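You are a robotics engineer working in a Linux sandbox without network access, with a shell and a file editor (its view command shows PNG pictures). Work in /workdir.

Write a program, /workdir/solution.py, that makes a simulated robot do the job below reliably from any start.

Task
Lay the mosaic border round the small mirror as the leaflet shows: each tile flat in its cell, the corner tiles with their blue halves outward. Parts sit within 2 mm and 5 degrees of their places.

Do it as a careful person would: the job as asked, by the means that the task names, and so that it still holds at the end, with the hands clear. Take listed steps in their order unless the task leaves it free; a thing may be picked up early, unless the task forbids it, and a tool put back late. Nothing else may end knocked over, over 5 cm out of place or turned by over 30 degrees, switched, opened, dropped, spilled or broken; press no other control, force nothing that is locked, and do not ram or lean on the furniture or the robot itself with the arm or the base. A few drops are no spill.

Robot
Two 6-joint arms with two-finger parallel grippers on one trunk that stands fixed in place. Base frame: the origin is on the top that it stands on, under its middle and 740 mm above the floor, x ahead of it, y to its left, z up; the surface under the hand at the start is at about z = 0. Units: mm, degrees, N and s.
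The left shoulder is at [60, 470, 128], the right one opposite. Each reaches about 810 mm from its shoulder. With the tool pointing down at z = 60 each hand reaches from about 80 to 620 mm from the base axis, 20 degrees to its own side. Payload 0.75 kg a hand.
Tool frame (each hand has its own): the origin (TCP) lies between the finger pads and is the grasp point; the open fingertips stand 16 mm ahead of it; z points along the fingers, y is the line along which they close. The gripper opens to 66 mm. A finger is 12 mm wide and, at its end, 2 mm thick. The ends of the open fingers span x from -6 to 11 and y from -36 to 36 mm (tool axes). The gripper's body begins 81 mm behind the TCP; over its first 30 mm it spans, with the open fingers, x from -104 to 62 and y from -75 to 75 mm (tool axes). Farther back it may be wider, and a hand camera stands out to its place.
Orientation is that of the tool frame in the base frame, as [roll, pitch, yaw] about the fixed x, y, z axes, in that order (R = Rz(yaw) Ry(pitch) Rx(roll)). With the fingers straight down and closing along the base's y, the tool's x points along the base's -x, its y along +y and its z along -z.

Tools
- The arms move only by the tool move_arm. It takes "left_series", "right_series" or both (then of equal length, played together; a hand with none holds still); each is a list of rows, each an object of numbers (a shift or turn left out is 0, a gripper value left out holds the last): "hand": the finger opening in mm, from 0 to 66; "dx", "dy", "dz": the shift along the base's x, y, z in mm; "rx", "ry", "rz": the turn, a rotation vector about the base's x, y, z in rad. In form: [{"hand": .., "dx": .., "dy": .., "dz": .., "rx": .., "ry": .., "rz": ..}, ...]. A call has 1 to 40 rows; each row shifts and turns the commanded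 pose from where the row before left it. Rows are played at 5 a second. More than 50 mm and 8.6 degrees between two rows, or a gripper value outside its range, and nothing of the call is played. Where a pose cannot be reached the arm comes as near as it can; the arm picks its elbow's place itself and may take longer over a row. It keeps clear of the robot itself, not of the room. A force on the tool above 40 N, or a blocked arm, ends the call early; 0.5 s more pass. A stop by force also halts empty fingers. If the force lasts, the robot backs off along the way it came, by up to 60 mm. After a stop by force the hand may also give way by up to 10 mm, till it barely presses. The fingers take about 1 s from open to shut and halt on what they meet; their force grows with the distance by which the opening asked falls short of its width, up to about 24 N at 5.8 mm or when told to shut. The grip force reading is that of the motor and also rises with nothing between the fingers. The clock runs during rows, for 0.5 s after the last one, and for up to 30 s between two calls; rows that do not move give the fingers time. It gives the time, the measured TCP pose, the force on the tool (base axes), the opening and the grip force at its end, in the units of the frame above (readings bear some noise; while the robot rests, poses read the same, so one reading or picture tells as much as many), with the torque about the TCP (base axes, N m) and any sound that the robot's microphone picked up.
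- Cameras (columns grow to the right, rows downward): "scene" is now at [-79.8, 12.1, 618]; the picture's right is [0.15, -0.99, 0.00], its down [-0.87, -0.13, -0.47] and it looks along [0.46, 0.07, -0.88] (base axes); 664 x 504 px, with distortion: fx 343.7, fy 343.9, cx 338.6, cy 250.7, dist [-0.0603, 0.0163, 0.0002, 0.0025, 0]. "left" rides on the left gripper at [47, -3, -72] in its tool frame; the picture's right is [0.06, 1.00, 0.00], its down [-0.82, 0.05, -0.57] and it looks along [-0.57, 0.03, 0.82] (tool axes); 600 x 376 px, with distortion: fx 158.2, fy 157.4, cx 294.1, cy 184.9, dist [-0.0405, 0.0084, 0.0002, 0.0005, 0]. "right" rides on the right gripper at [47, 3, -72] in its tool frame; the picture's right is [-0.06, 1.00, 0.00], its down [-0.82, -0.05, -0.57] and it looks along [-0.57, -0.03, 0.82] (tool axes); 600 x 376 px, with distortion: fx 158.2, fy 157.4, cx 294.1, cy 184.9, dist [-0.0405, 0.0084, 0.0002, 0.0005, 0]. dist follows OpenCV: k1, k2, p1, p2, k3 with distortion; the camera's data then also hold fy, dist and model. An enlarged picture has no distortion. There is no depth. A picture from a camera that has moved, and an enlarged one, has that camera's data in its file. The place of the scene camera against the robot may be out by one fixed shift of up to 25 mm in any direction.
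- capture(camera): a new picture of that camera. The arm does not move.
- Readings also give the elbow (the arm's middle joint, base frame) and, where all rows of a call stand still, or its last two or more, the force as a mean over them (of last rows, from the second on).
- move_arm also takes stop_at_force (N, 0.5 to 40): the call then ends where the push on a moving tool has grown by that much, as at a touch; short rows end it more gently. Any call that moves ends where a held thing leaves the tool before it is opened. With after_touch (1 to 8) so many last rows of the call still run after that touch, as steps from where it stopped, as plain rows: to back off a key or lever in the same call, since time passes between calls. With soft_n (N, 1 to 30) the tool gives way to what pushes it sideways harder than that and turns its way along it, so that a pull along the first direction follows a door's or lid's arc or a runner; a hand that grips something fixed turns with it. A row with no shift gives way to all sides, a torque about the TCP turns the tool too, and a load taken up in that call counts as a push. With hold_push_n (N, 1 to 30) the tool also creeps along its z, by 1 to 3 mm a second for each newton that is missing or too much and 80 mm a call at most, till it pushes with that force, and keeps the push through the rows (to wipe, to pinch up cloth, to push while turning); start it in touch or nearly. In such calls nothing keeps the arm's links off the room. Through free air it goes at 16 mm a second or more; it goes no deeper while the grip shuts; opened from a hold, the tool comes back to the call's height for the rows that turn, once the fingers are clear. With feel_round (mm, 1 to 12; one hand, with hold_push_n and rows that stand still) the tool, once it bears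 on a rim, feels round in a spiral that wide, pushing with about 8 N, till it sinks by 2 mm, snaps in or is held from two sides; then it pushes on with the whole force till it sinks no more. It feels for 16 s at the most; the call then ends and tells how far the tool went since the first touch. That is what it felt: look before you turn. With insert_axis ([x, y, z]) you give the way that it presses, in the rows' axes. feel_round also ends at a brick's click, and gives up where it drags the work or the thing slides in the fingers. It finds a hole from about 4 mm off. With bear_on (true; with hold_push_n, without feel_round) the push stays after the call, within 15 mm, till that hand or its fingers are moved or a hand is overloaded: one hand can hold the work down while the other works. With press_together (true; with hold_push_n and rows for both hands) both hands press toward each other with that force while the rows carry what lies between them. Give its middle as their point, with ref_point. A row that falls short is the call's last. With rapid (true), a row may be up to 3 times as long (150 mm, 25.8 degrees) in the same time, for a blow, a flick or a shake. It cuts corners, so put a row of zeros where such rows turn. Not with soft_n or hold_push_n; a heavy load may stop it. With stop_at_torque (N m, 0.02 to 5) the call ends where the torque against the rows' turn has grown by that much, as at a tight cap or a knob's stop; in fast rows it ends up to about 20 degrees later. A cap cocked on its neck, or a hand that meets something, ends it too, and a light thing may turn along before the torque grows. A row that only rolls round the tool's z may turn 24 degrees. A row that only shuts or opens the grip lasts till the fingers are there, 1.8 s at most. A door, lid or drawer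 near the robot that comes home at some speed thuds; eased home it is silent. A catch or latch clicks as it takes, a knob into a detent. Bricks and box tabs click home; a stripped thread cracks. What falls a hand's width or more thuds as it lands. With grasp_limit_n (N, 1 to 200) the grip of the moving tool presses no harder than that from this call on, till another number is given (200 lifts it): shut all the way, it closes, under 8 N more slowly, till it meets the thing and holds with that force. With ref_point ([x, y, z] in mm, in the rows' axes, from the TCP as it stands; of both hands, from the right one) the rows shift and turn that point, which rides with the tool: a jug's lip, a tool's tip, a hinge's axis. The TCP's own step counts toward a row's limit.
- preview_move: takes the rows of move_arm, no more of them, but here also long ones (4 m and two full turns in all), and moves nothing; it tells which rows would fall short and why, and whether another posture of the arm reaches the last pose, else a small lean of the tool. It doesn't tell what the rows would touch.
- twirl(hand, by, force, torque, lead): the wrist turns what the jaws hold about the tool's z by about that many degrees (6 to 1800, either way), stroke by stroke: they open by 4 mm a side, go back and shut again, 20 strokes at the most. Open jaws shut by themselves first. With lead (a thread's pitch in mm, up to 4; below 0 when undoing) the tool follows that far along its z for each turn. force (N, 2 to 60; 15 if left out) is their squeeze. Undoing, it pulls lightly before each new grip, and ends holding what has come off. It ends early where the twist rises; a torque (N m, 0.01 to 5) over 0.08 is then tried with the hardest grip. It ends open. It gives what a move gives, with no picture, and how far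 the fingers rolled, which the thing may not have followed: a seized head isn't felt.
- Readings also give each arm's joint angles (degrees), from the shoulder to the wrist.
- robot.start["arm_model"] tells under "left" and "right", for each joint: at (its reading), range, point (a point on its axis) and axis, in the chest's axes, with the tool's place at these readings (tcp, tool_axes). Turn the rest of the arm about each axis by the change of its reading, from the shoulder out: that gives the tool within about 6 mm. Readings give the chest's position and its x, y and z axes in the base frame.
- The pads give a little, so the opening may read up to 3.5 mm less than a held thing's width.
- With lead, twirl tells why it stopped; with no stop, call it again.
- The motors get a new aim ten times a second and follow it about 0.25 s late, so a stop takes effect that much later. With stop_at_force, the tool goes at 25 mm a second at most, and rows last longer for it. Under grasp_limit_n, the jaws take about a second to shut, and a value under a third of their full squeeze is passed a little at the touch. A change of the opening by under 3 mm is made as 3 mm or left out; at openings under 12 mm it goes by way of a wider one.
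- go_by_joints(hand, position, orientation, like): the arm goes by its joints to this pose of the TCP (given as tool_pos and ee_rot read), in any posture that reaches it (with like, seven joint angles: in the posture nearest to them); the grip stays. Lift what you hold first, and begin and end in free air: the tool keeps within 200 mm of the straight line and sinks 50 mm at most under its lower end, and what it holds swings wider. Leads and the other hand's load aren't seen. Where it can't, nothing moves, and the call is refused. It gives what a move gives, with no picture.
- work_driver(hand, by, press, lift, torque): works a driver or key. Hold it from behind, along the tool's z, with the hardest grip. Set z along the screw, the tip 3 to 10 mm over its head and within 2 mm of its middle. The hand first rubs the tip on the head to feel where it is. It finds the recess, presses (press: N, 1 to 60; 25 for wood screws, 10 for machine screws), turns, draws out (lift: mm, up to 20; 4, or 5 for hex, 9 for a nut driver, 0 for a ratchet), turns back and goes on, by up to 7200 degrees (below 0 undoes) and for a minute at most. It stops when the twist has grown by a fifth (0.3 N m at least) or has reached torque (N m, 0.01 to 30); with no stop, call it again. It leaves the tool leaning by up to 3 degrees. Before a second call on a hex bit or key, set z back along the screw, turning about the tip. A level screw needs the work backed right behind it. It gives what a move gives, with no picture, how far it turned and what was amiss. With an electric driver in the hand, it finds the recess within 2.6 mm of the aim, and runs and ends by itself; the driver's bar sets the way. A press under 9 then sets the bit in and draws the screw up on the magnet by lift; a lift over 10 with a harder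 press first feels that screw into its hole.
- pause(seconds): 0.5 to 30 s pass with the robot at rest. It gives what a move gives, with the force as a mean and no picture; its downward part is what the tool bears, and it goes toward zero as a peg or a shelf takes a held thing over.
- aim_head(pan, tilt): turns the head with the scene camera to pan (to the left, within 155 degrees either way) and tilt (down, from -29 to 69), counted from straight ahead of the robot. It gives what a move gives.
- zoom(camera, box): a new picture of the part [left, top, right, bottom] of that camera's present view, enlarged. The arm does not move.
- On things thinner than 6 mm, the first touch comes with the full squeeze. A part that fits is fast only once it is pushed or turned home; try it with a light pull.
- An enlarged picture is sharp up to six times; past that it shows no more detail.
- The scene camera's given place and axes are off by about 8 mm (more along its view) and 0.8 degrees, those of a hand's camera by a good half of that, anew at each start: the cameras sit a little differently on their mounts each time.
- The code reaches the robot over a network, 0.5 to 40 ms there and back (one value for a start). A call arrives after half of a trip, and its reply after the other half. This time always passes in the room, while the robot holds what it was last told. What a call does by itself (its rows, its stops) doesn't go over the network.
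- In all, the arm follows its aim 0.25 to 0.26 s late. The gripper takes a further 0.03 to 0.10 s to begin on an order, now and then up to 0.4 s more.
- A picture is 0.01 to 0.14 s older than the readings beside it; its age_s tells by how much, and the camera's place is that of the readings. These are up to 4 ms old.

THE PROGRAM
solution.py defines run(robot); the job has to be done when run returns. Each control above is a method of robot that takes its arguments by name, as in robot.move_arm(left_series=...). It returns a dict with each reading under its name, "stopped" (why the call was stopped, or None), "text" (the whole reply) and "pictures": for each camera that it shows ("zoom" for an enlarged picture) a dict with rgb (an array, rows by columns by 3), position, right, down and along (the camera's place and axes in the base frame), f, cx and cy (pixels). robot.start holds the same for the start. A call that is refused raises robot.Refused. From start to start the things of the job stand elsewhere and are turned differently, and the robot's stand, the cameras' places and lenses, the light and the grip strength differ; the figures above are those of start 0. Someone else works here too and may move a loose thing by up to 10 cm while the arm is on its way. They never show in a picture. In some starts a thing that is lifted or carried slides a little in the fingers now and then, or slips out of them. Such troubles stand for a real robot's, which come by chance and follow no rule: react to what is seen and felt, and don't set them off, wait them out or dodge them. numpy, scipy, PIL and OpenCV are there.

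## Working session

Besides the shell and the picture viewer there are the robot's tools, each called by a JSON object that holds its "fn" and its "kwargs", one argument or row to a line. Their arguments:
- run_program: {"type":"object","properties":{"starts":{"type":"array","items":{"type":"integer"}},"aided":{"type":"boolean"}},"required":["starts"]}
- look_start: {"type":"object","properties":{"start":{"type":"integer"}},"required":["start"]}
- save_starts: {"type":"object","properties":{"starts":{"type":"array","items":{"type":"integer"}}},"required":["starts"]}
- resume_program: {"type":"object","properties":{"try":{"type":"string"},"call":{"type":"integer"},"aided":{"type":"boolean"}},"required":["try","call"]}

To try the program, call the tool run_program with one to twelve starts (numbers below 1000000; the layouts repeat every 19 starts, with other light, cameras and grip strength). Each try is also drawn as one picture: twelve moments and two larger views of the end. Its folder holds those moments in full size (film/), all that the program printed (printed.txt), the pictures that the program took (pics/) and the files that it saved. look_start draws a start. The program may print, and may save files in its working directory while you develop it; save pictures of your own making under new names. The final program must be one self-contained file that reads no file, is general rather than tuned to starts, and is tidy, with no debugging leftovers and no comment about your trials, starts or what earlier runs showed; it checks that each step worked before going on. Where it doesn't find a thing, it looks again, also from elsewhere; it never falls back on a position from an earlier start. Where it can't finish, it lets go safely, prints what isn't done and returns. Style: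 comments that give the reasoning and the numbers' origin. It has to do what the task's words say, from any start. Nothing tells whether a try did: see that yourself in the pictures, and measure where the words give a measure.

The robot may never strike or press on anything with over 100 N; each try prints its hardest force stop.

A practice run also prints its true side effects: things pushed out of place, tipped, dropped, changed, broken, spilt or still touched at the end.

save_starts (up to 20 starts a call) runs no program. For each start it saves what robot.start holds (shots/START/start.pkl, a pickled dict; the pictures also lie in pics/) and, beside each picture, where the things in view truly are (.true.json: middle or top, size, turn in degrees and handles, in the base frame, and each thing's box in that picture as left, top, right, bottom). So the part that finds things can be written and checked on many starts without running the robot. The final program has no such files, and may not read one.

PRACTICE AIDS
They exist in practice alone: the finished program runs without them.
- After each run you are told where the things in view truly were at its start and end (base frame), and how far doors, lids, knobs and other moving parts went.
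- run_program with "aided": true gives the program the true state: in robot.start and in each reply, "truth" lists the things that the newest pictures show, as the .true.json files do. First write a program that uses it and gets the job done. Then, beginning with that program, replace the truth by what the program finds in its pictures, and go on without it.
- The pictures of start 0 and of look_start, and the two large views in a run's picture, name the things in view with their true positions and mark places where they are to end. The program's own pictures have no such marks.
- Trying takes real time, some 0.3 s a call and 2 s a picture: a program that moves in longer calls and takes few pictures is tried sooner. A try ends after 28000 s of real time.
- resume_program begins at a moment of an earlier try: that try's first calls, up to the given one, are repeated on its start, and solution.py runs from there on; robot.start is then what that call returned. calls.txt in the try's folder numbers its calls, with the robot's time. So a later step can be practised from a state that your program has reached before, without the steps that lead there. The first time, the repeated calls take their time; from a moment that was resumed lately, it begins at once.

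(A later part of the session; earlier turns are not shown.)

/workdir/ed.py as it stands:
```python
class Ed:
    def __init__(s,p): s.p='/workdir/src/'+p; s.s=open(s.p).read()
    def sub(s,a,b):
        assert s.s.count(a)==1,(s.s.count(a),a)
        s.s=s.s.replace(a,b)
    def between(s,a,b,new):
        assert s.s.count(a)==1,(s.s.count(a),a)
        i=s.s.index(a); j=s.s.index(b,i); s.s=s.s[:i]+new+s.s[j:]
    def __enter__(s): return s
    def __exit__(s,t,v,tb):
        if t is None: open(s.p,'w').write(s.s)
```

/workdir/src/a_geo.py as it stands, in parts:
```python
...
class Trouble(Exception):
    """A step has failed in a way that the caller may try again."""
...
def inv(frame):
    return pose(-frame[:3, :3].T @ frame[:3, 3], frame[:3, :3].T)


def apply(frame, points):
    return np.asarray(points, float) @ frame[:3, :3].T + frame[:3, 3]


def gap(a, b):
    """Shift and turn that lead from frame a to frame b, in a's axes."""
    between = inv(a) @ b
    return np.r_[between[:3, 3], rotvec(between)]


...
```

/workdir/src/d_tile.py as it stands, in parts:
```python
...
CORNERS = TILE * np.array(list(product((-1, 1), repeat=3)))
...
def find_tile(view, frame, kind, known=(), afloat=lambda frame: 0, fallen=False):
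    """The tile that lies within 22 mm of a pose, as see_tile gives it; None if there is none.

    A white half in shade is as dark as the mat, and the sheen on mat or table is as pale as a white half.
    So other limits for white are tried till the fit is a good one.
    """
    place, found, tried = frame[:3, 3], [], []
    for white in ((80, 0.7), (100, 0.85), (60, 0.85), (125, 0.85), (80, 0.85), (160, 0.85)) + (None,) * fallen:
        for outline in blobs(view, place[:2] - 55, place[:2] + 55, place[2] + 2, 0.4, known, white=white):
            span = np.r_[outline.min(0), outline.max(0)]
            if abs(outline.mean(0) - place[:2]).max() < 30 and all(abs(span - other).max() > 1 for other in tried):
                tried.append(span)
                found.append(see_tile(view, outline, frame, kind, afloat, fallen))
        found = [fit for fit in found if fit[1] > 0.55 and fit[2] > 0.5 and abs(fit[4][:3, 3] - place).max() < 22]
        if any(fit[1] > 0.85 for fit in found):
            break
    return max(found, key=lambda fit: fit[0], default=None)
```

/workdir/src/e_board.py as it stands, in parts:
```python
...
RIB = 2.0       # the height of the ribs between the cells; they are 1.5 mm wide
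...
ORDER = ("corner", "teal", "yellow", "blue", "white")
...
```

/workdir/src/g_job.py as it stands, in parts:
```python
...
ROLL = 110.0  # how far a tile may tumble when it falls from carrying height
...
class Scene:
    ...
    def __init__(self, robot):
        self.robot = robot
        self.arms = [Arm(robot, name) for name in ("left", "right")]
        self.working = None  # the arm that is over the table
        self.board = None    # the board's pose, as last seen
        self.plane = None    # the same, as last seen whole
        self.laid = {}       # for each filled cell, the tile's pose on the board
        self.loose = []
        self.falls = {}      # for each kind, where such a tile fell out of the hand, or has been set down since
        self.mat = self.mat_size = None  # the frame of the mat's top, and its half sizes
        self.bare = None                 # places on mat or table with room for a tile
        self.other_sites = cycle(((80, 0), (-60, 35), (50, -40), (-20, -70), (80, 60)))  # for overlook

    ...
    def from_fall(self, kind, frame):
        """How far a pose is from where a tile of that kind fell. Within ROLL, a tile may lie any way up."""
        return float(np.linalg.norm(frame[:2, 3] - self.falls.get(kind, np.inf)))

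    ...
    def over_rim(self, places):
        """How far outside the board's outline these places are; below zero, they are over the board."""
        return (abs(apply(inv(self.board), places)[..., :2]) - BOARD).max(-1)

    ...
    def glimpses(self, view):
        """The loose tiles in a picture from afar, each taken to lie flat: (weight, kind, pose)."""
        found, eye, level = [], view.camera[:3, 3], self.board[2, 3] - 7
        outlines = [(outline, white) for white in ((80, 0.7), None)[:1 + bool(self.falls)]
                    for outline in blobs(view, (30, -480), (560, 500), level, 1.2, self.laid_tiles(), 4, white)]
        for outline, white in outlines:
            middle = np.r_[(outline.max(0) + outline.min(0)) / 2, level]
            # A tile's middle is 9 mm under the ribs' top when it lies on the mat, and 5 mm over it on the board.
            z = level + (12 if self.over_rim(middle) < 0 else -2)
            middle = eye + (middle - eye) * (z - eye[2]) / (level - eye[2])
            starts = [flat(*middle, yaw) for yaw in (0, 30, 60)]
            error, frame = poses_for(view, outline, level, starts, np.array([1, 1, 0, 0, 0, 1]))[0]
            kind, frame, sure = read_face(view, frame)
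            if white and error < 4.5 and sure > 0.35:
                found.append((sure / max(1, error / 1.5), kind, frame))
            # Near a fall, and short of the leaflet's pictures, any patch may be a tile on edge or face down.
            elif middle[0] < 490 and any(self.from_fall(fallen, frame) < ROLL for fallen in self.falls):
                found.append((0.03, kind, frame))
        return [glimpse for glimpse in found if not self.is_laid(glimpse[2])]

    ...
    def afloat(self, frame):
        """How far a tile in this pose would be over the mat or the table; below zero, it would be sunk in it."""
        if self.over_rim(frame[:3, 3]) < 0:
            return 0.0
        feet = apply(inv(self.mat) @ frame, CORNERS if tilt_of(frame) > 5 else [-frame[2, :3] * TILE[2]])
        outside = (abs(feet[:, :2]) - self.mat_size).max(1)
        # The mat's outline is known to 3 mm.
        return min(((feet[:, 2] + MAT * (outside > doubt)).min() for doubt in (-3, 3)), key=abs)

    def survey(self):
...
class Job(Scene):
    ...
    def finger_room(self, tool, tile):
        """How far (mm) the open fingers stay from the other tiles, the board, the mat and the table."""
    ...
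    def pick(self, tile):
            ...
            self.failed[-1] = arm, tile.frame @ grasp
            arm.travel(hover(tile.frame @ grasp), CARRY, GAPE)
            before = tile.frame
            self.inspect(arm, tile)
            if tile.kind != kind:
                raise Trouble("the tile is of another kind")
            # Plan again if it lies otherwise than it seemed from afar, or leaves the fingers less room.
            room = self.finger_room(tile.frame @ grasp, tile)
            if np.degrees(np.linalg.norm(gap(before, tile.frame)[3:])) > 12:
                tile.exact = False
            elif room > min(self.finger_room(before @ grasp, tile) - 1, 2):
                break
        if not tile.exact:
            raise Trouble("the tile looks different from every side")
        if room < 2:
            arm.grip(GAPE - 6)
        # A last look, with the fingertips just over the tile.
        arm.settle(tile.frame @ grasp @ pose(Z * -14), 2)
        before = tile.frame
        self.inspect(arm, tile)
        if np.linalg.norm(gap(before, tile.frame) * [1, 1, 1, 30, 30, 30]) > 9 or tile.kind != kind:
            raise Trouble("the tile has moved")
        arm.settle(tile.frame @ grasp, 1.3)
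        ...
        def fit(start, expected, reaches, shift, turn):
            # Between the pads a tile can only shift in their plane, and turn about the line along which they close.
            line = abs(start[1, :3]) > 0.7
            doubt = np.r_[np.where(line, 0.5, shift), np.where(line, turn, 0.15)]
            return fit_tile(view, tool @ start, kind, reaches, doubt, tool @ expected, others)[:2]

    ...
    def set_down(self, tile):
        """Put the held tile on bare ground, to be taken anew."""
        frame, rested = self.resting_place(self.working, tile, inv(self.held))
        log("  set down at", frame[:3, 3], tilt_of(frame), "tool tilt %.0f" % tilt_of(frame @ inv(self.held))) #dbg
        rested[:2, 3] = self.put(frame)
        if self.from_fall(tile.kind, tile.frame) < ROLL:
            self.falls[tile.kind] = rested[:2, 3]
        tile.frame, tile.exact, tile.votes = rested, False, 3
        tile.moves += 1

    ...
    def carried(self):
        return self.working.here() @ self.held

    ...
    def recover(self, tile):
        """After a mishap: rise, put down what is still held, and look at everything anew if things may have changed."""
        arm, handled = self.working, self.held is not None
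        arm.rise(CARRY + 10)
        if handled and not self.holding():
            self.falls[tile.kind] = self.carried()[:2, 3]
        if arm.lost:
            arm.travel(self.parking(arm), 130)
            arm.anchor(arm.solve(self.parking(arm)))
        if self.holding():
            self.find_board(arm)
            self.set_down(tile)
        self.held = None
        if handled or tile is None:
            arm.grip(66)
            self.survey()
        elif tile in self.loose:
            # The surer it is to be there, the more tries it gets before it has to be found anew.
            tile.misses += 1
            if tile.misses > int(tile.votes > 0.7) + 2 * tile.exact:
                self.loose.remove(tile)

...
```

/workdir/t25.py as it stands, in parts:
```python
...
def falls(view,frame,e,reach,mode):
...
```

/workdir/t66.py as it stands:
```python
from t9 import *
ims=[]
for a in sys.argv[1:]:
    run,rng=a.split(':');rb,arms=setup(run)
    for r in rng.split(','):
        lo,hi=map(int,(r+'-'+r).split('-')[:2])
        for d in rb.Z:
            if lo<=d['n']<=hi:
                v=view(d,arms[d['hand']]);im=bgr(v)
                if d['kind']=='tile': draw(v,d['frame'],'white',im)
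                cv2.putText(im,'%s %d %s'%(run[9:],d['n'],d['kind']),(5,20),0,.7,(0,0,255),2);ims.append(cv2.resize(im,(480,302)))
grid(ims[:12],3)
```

```bash
cd /workdir; cat > dr.sh <<'E'
#!/bin/bash
# story of drops without the false candidates: ./dr.sh 026_start57 [from line] [count]
grep -nE "DROPPED|TROUBLE|   tile |set down|  lay|ROBOT SAYS" runs/$1/dbg.txt | awk '/DROPPED/{p=1} p{print} /  lay/{p=0}' | grep -v "held thing left" | sed -e 's/  */ /g' -e 's/borne/b/;s/sure/s/;s/yaw [-0-9.]* //;s/TROUBLE the tile //' -E -e 's/([0-9]\.[0-9])[0-9]*/\1/g' | awk '/isn.t where/{n++;c=$NF;next} {if(n)print "   ("n" x not there, to call "c")";n=0;print}' | cut -c1-140 | tail -n +${2:-1} | head -${3:-60}
E
./dr.sh 027_start65 | tail -14; echo;  ./dr.sh 027_start43 1 200 | tail -n +8 | head -42; echo; ./dr.sh 027_start50 1 200 | tail -32
```

```text
444: tile yellow [170.5 -42.1 33.7] tilt 17.9 b 0.9 s 1.0 [0.0 0.3 0.9] TRUE yellow d 4 tilt 22 z [23.0, 46.0]
446: tile yellow [171.3 -42.0 33.5] tilt 24.0 b 0.9 s 1.0 [-0.0 0.4 0.9] TRUE yellow d 3 tilt 22 z [23.0, 46.0]
451: set down at [ 171. -141. 4.0] 0.0 tool tilt 10
454: tile yellow [ 169.5 -142.4 3.3 ] tilt 0.8 b 0.9 s 1.0 [0.0 0. 1. ] TRUE yellow d 3 tilt 0 z [0.0, 11.0]
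458: lay (3, 4) 2
459:DROPPED at [303.3 59.6 73.7 ] over rim -22 laid 10 call 583
   (3 x not there, to call 639)
495: tile white [266.6 49.9 7.4] tilt 68.3 b 0.5 s 0.9 [ 0.1 -0.9 0.3] TRUE teal d 39 tilt 0 z [22.0, 33.0]
496:is of another kind call 643
   (7 x not there, to call 671)
521: tile yellow [300.4 1.4 29.1] tilt 2.0 b 0.8 s 1.0 [-0.0 0.0 -1. ] TRUE yellow d 4 tilt 180 z [25.0, 36.0]
   (1 x not there, to call 678)
526: tile yellow [223.4 128.7 14.6] tilt 0.7 b 0.9 s 1.0 [ 0.0 -0. 1. ] TRUE yellow d 5 tilt 0 z [10.0, 21.0]
530: lay (0, 1) 1

236: tile teal [ 404.2 -158.8 14.0] tilt 0.3 b 0.6 s 1.0 [-0. -0. 1.] TRUE blue d 7 tilt 0 z [10.0, 21.0]
239: tile teal [ 401.5 -146.5 14.5] tilt 0.0 b 0.6 s 1.0 [-0. -0. 1.] TRUE teal d 8 tilt 0 z [21.0, 32.0]
241: tile teal [ 404.7 -147.2 17.8] tilt 0.5 b 0.5 s 1.0 [-0. -0.0 1. ] TRUE teal d 5 tilt 0 z [21.0, 32.0]
244: lay (1, 0) 1
245:DROPPED at [ 400.3 -125.3 77.2] over rim 33 laid 4 call 304
   (2 x not there, to call 357)
283: tile teal [ 421.4 -113.8 14.7] tilt 3.6 b 0.9 s 1.0 [ 0.0 -0.0 -1. ] TRUE teal d 5 tilt 180 z [10.0, 21.0]
285: tile teal [ 421.4 -114.5 13.7] tilt 1.9 b 0.9 s 1.0 [ 0.0 0.0 -1. ] TRUE teal d 5 tilt 180 z [10.0, 21.0]
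289: set down at [ 423. -204. 24.6] 78.2 tool tilt 48
292: tile teal [ 416.2 -198.7 23.0] tilt 89.9 b 0.8 s 1.0 [ 0.7 -0.7 0. ] TRUE teal d 5 tilt 90 z [10.0, 38.0]
296: set down at [ 414. -204. 22.2] 34.8 tool tilt 25
297:DROPPED at [ 414.9 -203.2 79.2] over rim 111 laid 4 call 392
324: tile teal [ 457.9 -210.7 10.8] tilt 29.2 b 0.9 s 1.0 [-0.4 0. -0.8] TRUE teal d 5 tilt 153 z [0.0, 24.0]
326: tile teal [ 460.8 -210.6 9.4] tilt 50.6 b 0.7 s 1.0 [-0.7 -0.0 -0.6] TRUE teal d 2 tilt 153 z [0.0, 24.0]
328: tile teal [ 458.1 -210.9 11.2] tilt 28.6 b 0.9 s 1.0 [-0.4 0.0 -0.8] TRUE teal d 5 tilt 153 z [0.0, 24.0]
330: tile teal [ 461.3 -210.4 8.7 ] tilt 50.3 b 0.8 s 1.0 [-0.7 -0.0 -0.6] TRUE teal d 2 tilt 153 z [0.0, 24.0]
331:looks different from every side call 450
334: tile teal [ 460.9 -267.4 11.3] tilt 24.5 b 0.9 s 1.0 [0.4 0.0 0.9] TRUE teal d 5 tilt 21 z [0.0, 24.0]
336: tile teal [ 460.8 -268.2 12.4] tilt 19.7 b 0.9 s 1.0 [0.3 0.0 0.9] TRUE teal d 5 tilt 21 z [0.0, 24.0]
341: set down at [ 360. -222. 16.3] 5.0 tool tilt 25
344: tile teal [ 357.9 -223.6 15.1] tilt 0.2 b 0.9 s 1.0 [-0. 0. 1.] TRUE teal d 5 tilt 0 z [10.0, 21.0]
349: lay (1, 0) 0
395:DROPPED at [339.3 67.5 77.6] over rim -38 laid 5 call 543
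   (6 x not there, to call 612)
443: tile teal [399.6 133.6 21.3] tilt 26.8 b 0.9 s 1.0 [-0.0 -0.4 0.8] TRUE teal d 4 tilt 27 z [10.0, 32.0]
445: tile teal [399.6 133.9 21.3] tilt 27.6 b 0.9 s 1.0 [-0.0 -0.4 0.8] TRUE teal d 4 tilt 27 z [10.0, 32.0]
450: set down at [342. 156. 15.5] 0.0 tool tilt 20
453: tile white [402.4 161.6 15.5] tilt 0.8 b 0.9 s 1.0 [0.0 0. 1. ] TRUE white d 3 tilt 0 z [10.0, 21.0]
454:is of another kind call 632
458: tile white [402.1 161.5 15.1] tilt 1.0 b 0.9 s 1.0 [ 0. -0.0 1. ] TRUE white d 3 tilt 0 z [10.0, 21.0]
459:is of another kind call 636
463: tile white [402.6 161.7 15.3] tilt 0.5 b 0.9 s 1.0 [-0. 0.0 1. ] TRUE white d 3 tilt 0 z [10.0, 21.0]
464:is of another kind call 640
468: tile white [402.5 161.6 15.1] tilt 1.0 b 0.9 s 1.0 [-0.0 -0. 1. ] TRUE white d 3 tilt 0 z [10.0, 21.0]
469:is of another kind call 644
472: tile teal [339.1 161.8 14.7] tilt 0.8 b 0.9 s 1.0 [0.0 0. 1. ] TRUE teal d 3 tilt 0 z [10.0, 21.0]
477: lay (1, 4) 1

491: tile yellow [264.2 -54.6 17.8] tilt 0.6 b 0.9 s 1.0 [-0.0 -0. 1. ] TRUE teal d 65 tilt 0 z [22.0, 33.0]
495: lay (2, 0) 2
496:DROPPED at [225.2 0.6 79.5] over rim -22 laid 10 call 671
519: tile yellow [250.1 -31.9 24.1] tilt 31.4 b 0.9 s 1.0 [-0.0 -0.5 0.8] TRUE teal d 38 tilt 0 z [22.0, 33.0]
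521: tile yellow [249.9 -32.5 24.3] tilt 31.2 b 0.9 s 1.0 [ 0. -0.5 0.8] TRUE teal d 39 tilt 0 z [22.0, 33.0]
525: set down at [252. -87. 18.1] 0.0 tool tilt 20
528: tile yellow [249.5 -88.1 17.8] tilt 1.0 b 0.9 s 1.0 [-0.0 0. 1. ] TRUE teal d 90 tilt 0 z [22.0, 33.0]
532: lay (2, 0) 2
696:DROPPED at [352.0 97.0 76.7] over rim -21 laid 15 call 901
   (1 x not there, to call 950)
726: tile white [306.8 78.2 32.6 ] tilt 1.0 b 0.8 s 1.0 [-0.0 0. 1. ] TRUE yellow d 48 tilt 0 z [22.0, 33.0]
727:is of another kind call 954
734: set down at [306. 192. 17.7] 0.0 tool tilt 1
737: tile blue [306. 193.7 16.7] tilt 0.1 b 0.9 s 1.0 [ 0. 0. -1.] TRUE teal d 70 tilt 0 z [22.0, 33.0]
739: tile blue [304.6 193.9 15.1] tilt 0.7 b 0.8 s 1.0 [-0.0 -0.0 -1. ] TRUE teal d 71 tilt 0 z [22.0, 33.0]
741: tile white [305.2 193.6 15.4] tilt 0.1 b 1.0 s 1.0 TRUE teal d 70 tilt 0 z [22.0, 33.0]
742:has moved call 976
747: tile white [305.0 194.7 15.8] tilt 0.0 b 1.0 s 1.0 TRUE teal d 71 tilt 0 z [22.0, 33.0]
748:has moved call 982
751: tile white [352.1 65.7 32.6] tilt 27.1 b 0.7 s 0.8 [ 0.0 -0.4 0.8] TRUE yellow d 28 tilt 0 z [22.0, 33.0]
752:is of another kind call 986
   (7 x not there, to call 1014)
792: tile white [350.5 30.6 20.0] tilt 0.1 b 0.7 s 0.8 [0. 0. 1.] TRUE two-colour d 31 tilt 0 z [22.0, 33.0]
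793:is of another kind call 1060
798:TROUBLE something is under the hand call 1071
806:isn't in the fingers call 1088
   (7 x not there, to call 1246)
881: tile white [350.5 32.8 24.0] tilt 73.9 b 0.6 s 0.7 [0.1 0.9 0.2] TRUE two-colour d 34 tilt 0 z [22.0, 33.0]
882:is of another kind call 1250
   (4 x not there, to call 1309)
919: tile white [348.9 61.0 14.8] tilt 51.9 b 0.5 s 0.8 [0.1 0.7 0.6] TRUE yellow d 32 tilt 0 z [22.0, 33.0]
920:is of another kind call 1314
```

```bash
cd /workdir && grep -n "^RIB\|^BOARD\|^PLAY\|def seat" -A1 src/e_board.py | cut -c1-160; cat > /tmp/e1.py <<'E'
from ed import Ed
with Ed('d_tile.py') as e:
    e.sub('''        if any(fit[1] > 0.85 for fit in found):''','''        # An empty cell can pass for a back, but that tile would lie 7 mm deep in the board.
        found = [fit for fit in found if not fallen or afloat(fit[4]) > -5]
        if any(fit[1] > 0.85 for fit in found):''')
with Ed('g_job.py') as e:
    e.sub('''        self.falls = {}      # for each kind, where such a tile fell out of the hand, or has been set down since
''','''        self.falls = []      # kind and place of each tile that fell out of the hand, and where it was set down since
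''')
    e.sub('''        return float(np.linalg.norm(frame[:2, 3] - self.falls.get(kind, np.inf)))''','''        return min((np.linalg.norm(frame[:2, 3] - at) for fallen, at in self.falls if fallen == kind), default=np.inf)''')
    e.sub('''any(self.from_fall(fallen, frame) < ROLL for fallen in self.falls)''','''any(self.from_fall(fallen, frame) < ROLL for fallen in ORDER)''')
    e.sub('''self.falls[tile.kind] = self.carried()[:2, 3]''','''self.falls.append((tile.kind, self.carried()[:2, 3]))''')
    e.sub('''        if self.from_fall(tile.kind, tile.frame) < ROLL:
            self.falls[tile.kind] = rested[:2, 3]
''','''        self.falls += [(kind, rested[:2, 3]) for kind in ORDER if self.from_fall(kind, tile.frame) < ROLL]
''')
    e.sub('''        """How far a tile in this pose would be over the mat or the table; below zero, it would be sunk in it."""
        if self.over_rim(frame[:3, 3]) < 0:
            return 0.0
''','''        """How far a tile in this pose would be over the mat or the table; below zero, it would be sunk in it.

        On the board it may lie on other tiles, or reach down from the rim.
        """
        inside = -self.over_rim(frame[:3, 3])
        if inside > 0:
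            return min(apply(inv(self.board) @ frame, CORNERS)[:, 2].min() + RIB, 0) if inside > 14 else 0.0
''')
    e.between('''            if np.degrees(np.linalg.norm(gap(before, tile.frame)[3:])) > 12:''','''        if room < 2:''','''            turned = np.degrees(np.linalg.norm(gap(before, tile.frame)[3:])) > 12
            if not turned and room > min(self.finger_room(before @ grasp, tile) - 1, 2):
                break
            # One picture may mistake a lean, so the next starts afresh; but an overturned tile is hard to find so.
            tile.exact = not turned or tile.frame[2, 2] < 0.3
        if turned:
            raise Trouble("the tile looks different from every side")
''')
E
PYTHONPATH=.:$PYTHONPATH python3 /tmp/e1.py; sed -n '/def pick/,/def holding/p' src/g_job.py | head -36; python3 t66.py 027_start65:585-590,673-678 027_start50:903-906,952-954,1058-1060
```

```text
5:BOARD = np.array([99.0, 83.5])  # half sizes
6:BOARD_Z = 24.0  # the height of the ribs' top when the board lies on the mat
7-PITCH = 31.0    # from cell to cell
8:RIB = 2.0       # the height of the ribs between the cells; they are 1.5 mm wide
9:PLAY = 0.75     # how far a tile can shift from the middle of its cell: (31 - 1.5 - 28) / 2
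10-RING = [(i, j) for i in range(6) for j in range(5) if i in (0, 5) or j in (0, 4)]
--
28:def seat(cell):
29-    """Where a tile lies in a cell, in the board's frame, whose z = 0 is the top of the ribs."""
--
34:RIBS = np.array([np.r_[seat(cell)[:3, 3] * (1, 1, 0) + (TILE[0] + PLAY) * way + s * np.cross(Z, way),
35-                       np.cross(Z, way), way]
    def pick(self, tile):
        """Take a tile up. Returns whether it can be laid from this grasp."""
        kind = tile.kind
        self.failed.append((None, tile.frame))  # taken back once the tile is up
        for _ in range(4):
            arm, grasp, direct = self.plan(tile)
            self.failed[-1] = arm, tile.frame @ grasp
            arm.travel(hover(tile.frame @ grasp), CARRY, GAPE)
            before = tile.frame
            self.inspect(arm, tile)
            if tile.kind != kind:
                raise Trouble("the tile is of another kind")
            # Plan again if it lies otherwise than it seemed from afar, or leaves the fingers less room.
            room = self.finger_room(tile.frame @ grasp, tile)
            turned = np.degrees(np.linalg.norm(gap(before, tile.frame)[3:])) > 12
            if not turned and room > min(self.finger_room(before @ grasp, tile) - 1, 2):
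                break
            # One picture may mistake a lean, so the next starts afresh; but an overturned tile is hard to find so.
            tile.exact = not turned or tile.frame[2, 2] < 0.3
        if turned:
            raise Trouble("the tile looks different from every side")
        if room < 2:
            arm.grip(GAPE - 6)
        # A last look, with the fingertips just over the tile.
        arm.settle(tile.frame @ grasp @ pose(Z * -14), 2)
        before = tile.frame
        self.inspect(arm, tile)
        if np.linalg.norm(gap(before, tile.frame) * [1, 1, 1, 30, 30, 30]) > 9 or tile.kind != kind:
            raise Trouble("the tile has moved")
        arm.settle(tile.frame @ grasp, 1.3)
        if arm.miss(tile.frame @ grasp) > 4:
            raise Trouble("the fingers don't get down round the tile")
        arm.grip(0)
        log("   gripped", arm.opening, "off", gap(tile.frame @ grasp, arm.here())[:3]) #dbg
        self.held, self.gripped, self.source = squared(inv(arm.here()) @ tile.frame), None, tile.frame
        arm.rise(CARRY)
```

View /tmp/a.png

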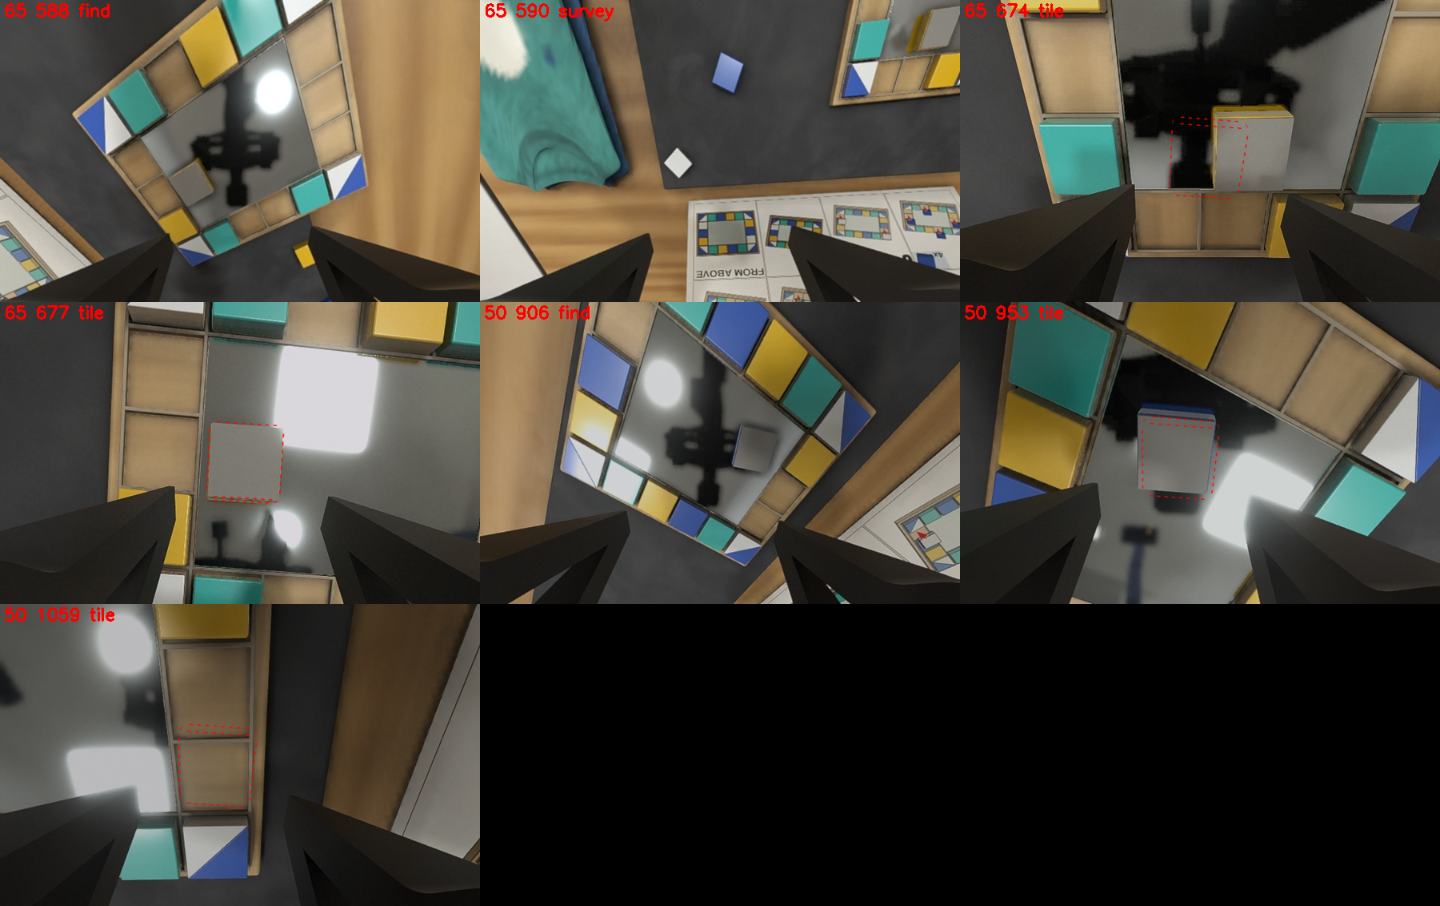

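```bash
cd /workdir && ls && wc -l src/*.py && cat build.sh
```

```text
__pycache__
an10.py
an6.py
an7.py
an8.py
an9.py
build.sh
dat.py
dev_board.py
dr.sh
ed.py
exp
lib.py
mont.py
old
pics
plot.py
runs
shots
sm.sh
solution.py
src
start0
t1.py
t10.py
t11.py
t12.py
t13.py
t14.py
t15.py
t16.py
t17.py
t18.py
t19.py
t2.py
t20.py
t21.py
t22.py
t23.py
t24.py
t25.py
t26.py
t27.py
t28.py
t29.py
t3.py
t30.py
t31.py
t32.py
t33.py
t34.py
t35.py
t36.py
t37.py
t38.py
t39.py
t4.py
t40.py
t41.py
t42.py
t43.py
t44.py
t45.py
t46.py
t47.py
t48.py
t49.py
t5.py
t50.py
t51.py
t52.py
t53.py
t54.py
t55.py
t56.py
t57.py
t58.py
t59.py
t6.py
t60.py
t61.py
t62.py
t63.py
t64.py
t65.py
t66.py
t67.py
t68.py
t69.py
t7.py
t8.py
t9.py
v3.py
   108 src/a_geo.py
   261 src/b_arm.py
    97 src/c_view.py
   282 src/d_tile.py
   153 src/e_board.py
    94 src/f_calib.py
   874 src/g_job.py
    34 src/x_log.py
    17 src/y_drop.py
  1920 total
#!/bin/bash
cd /workdir
if [ "$1" = final ]; then cat src/[a-w]_*.py | grep -v '#dbg$' > solution.py; else cat src/[a-x]_*.py > solution.py; fi
python3 -m py_compile solution.py && wc -l solution.py
```

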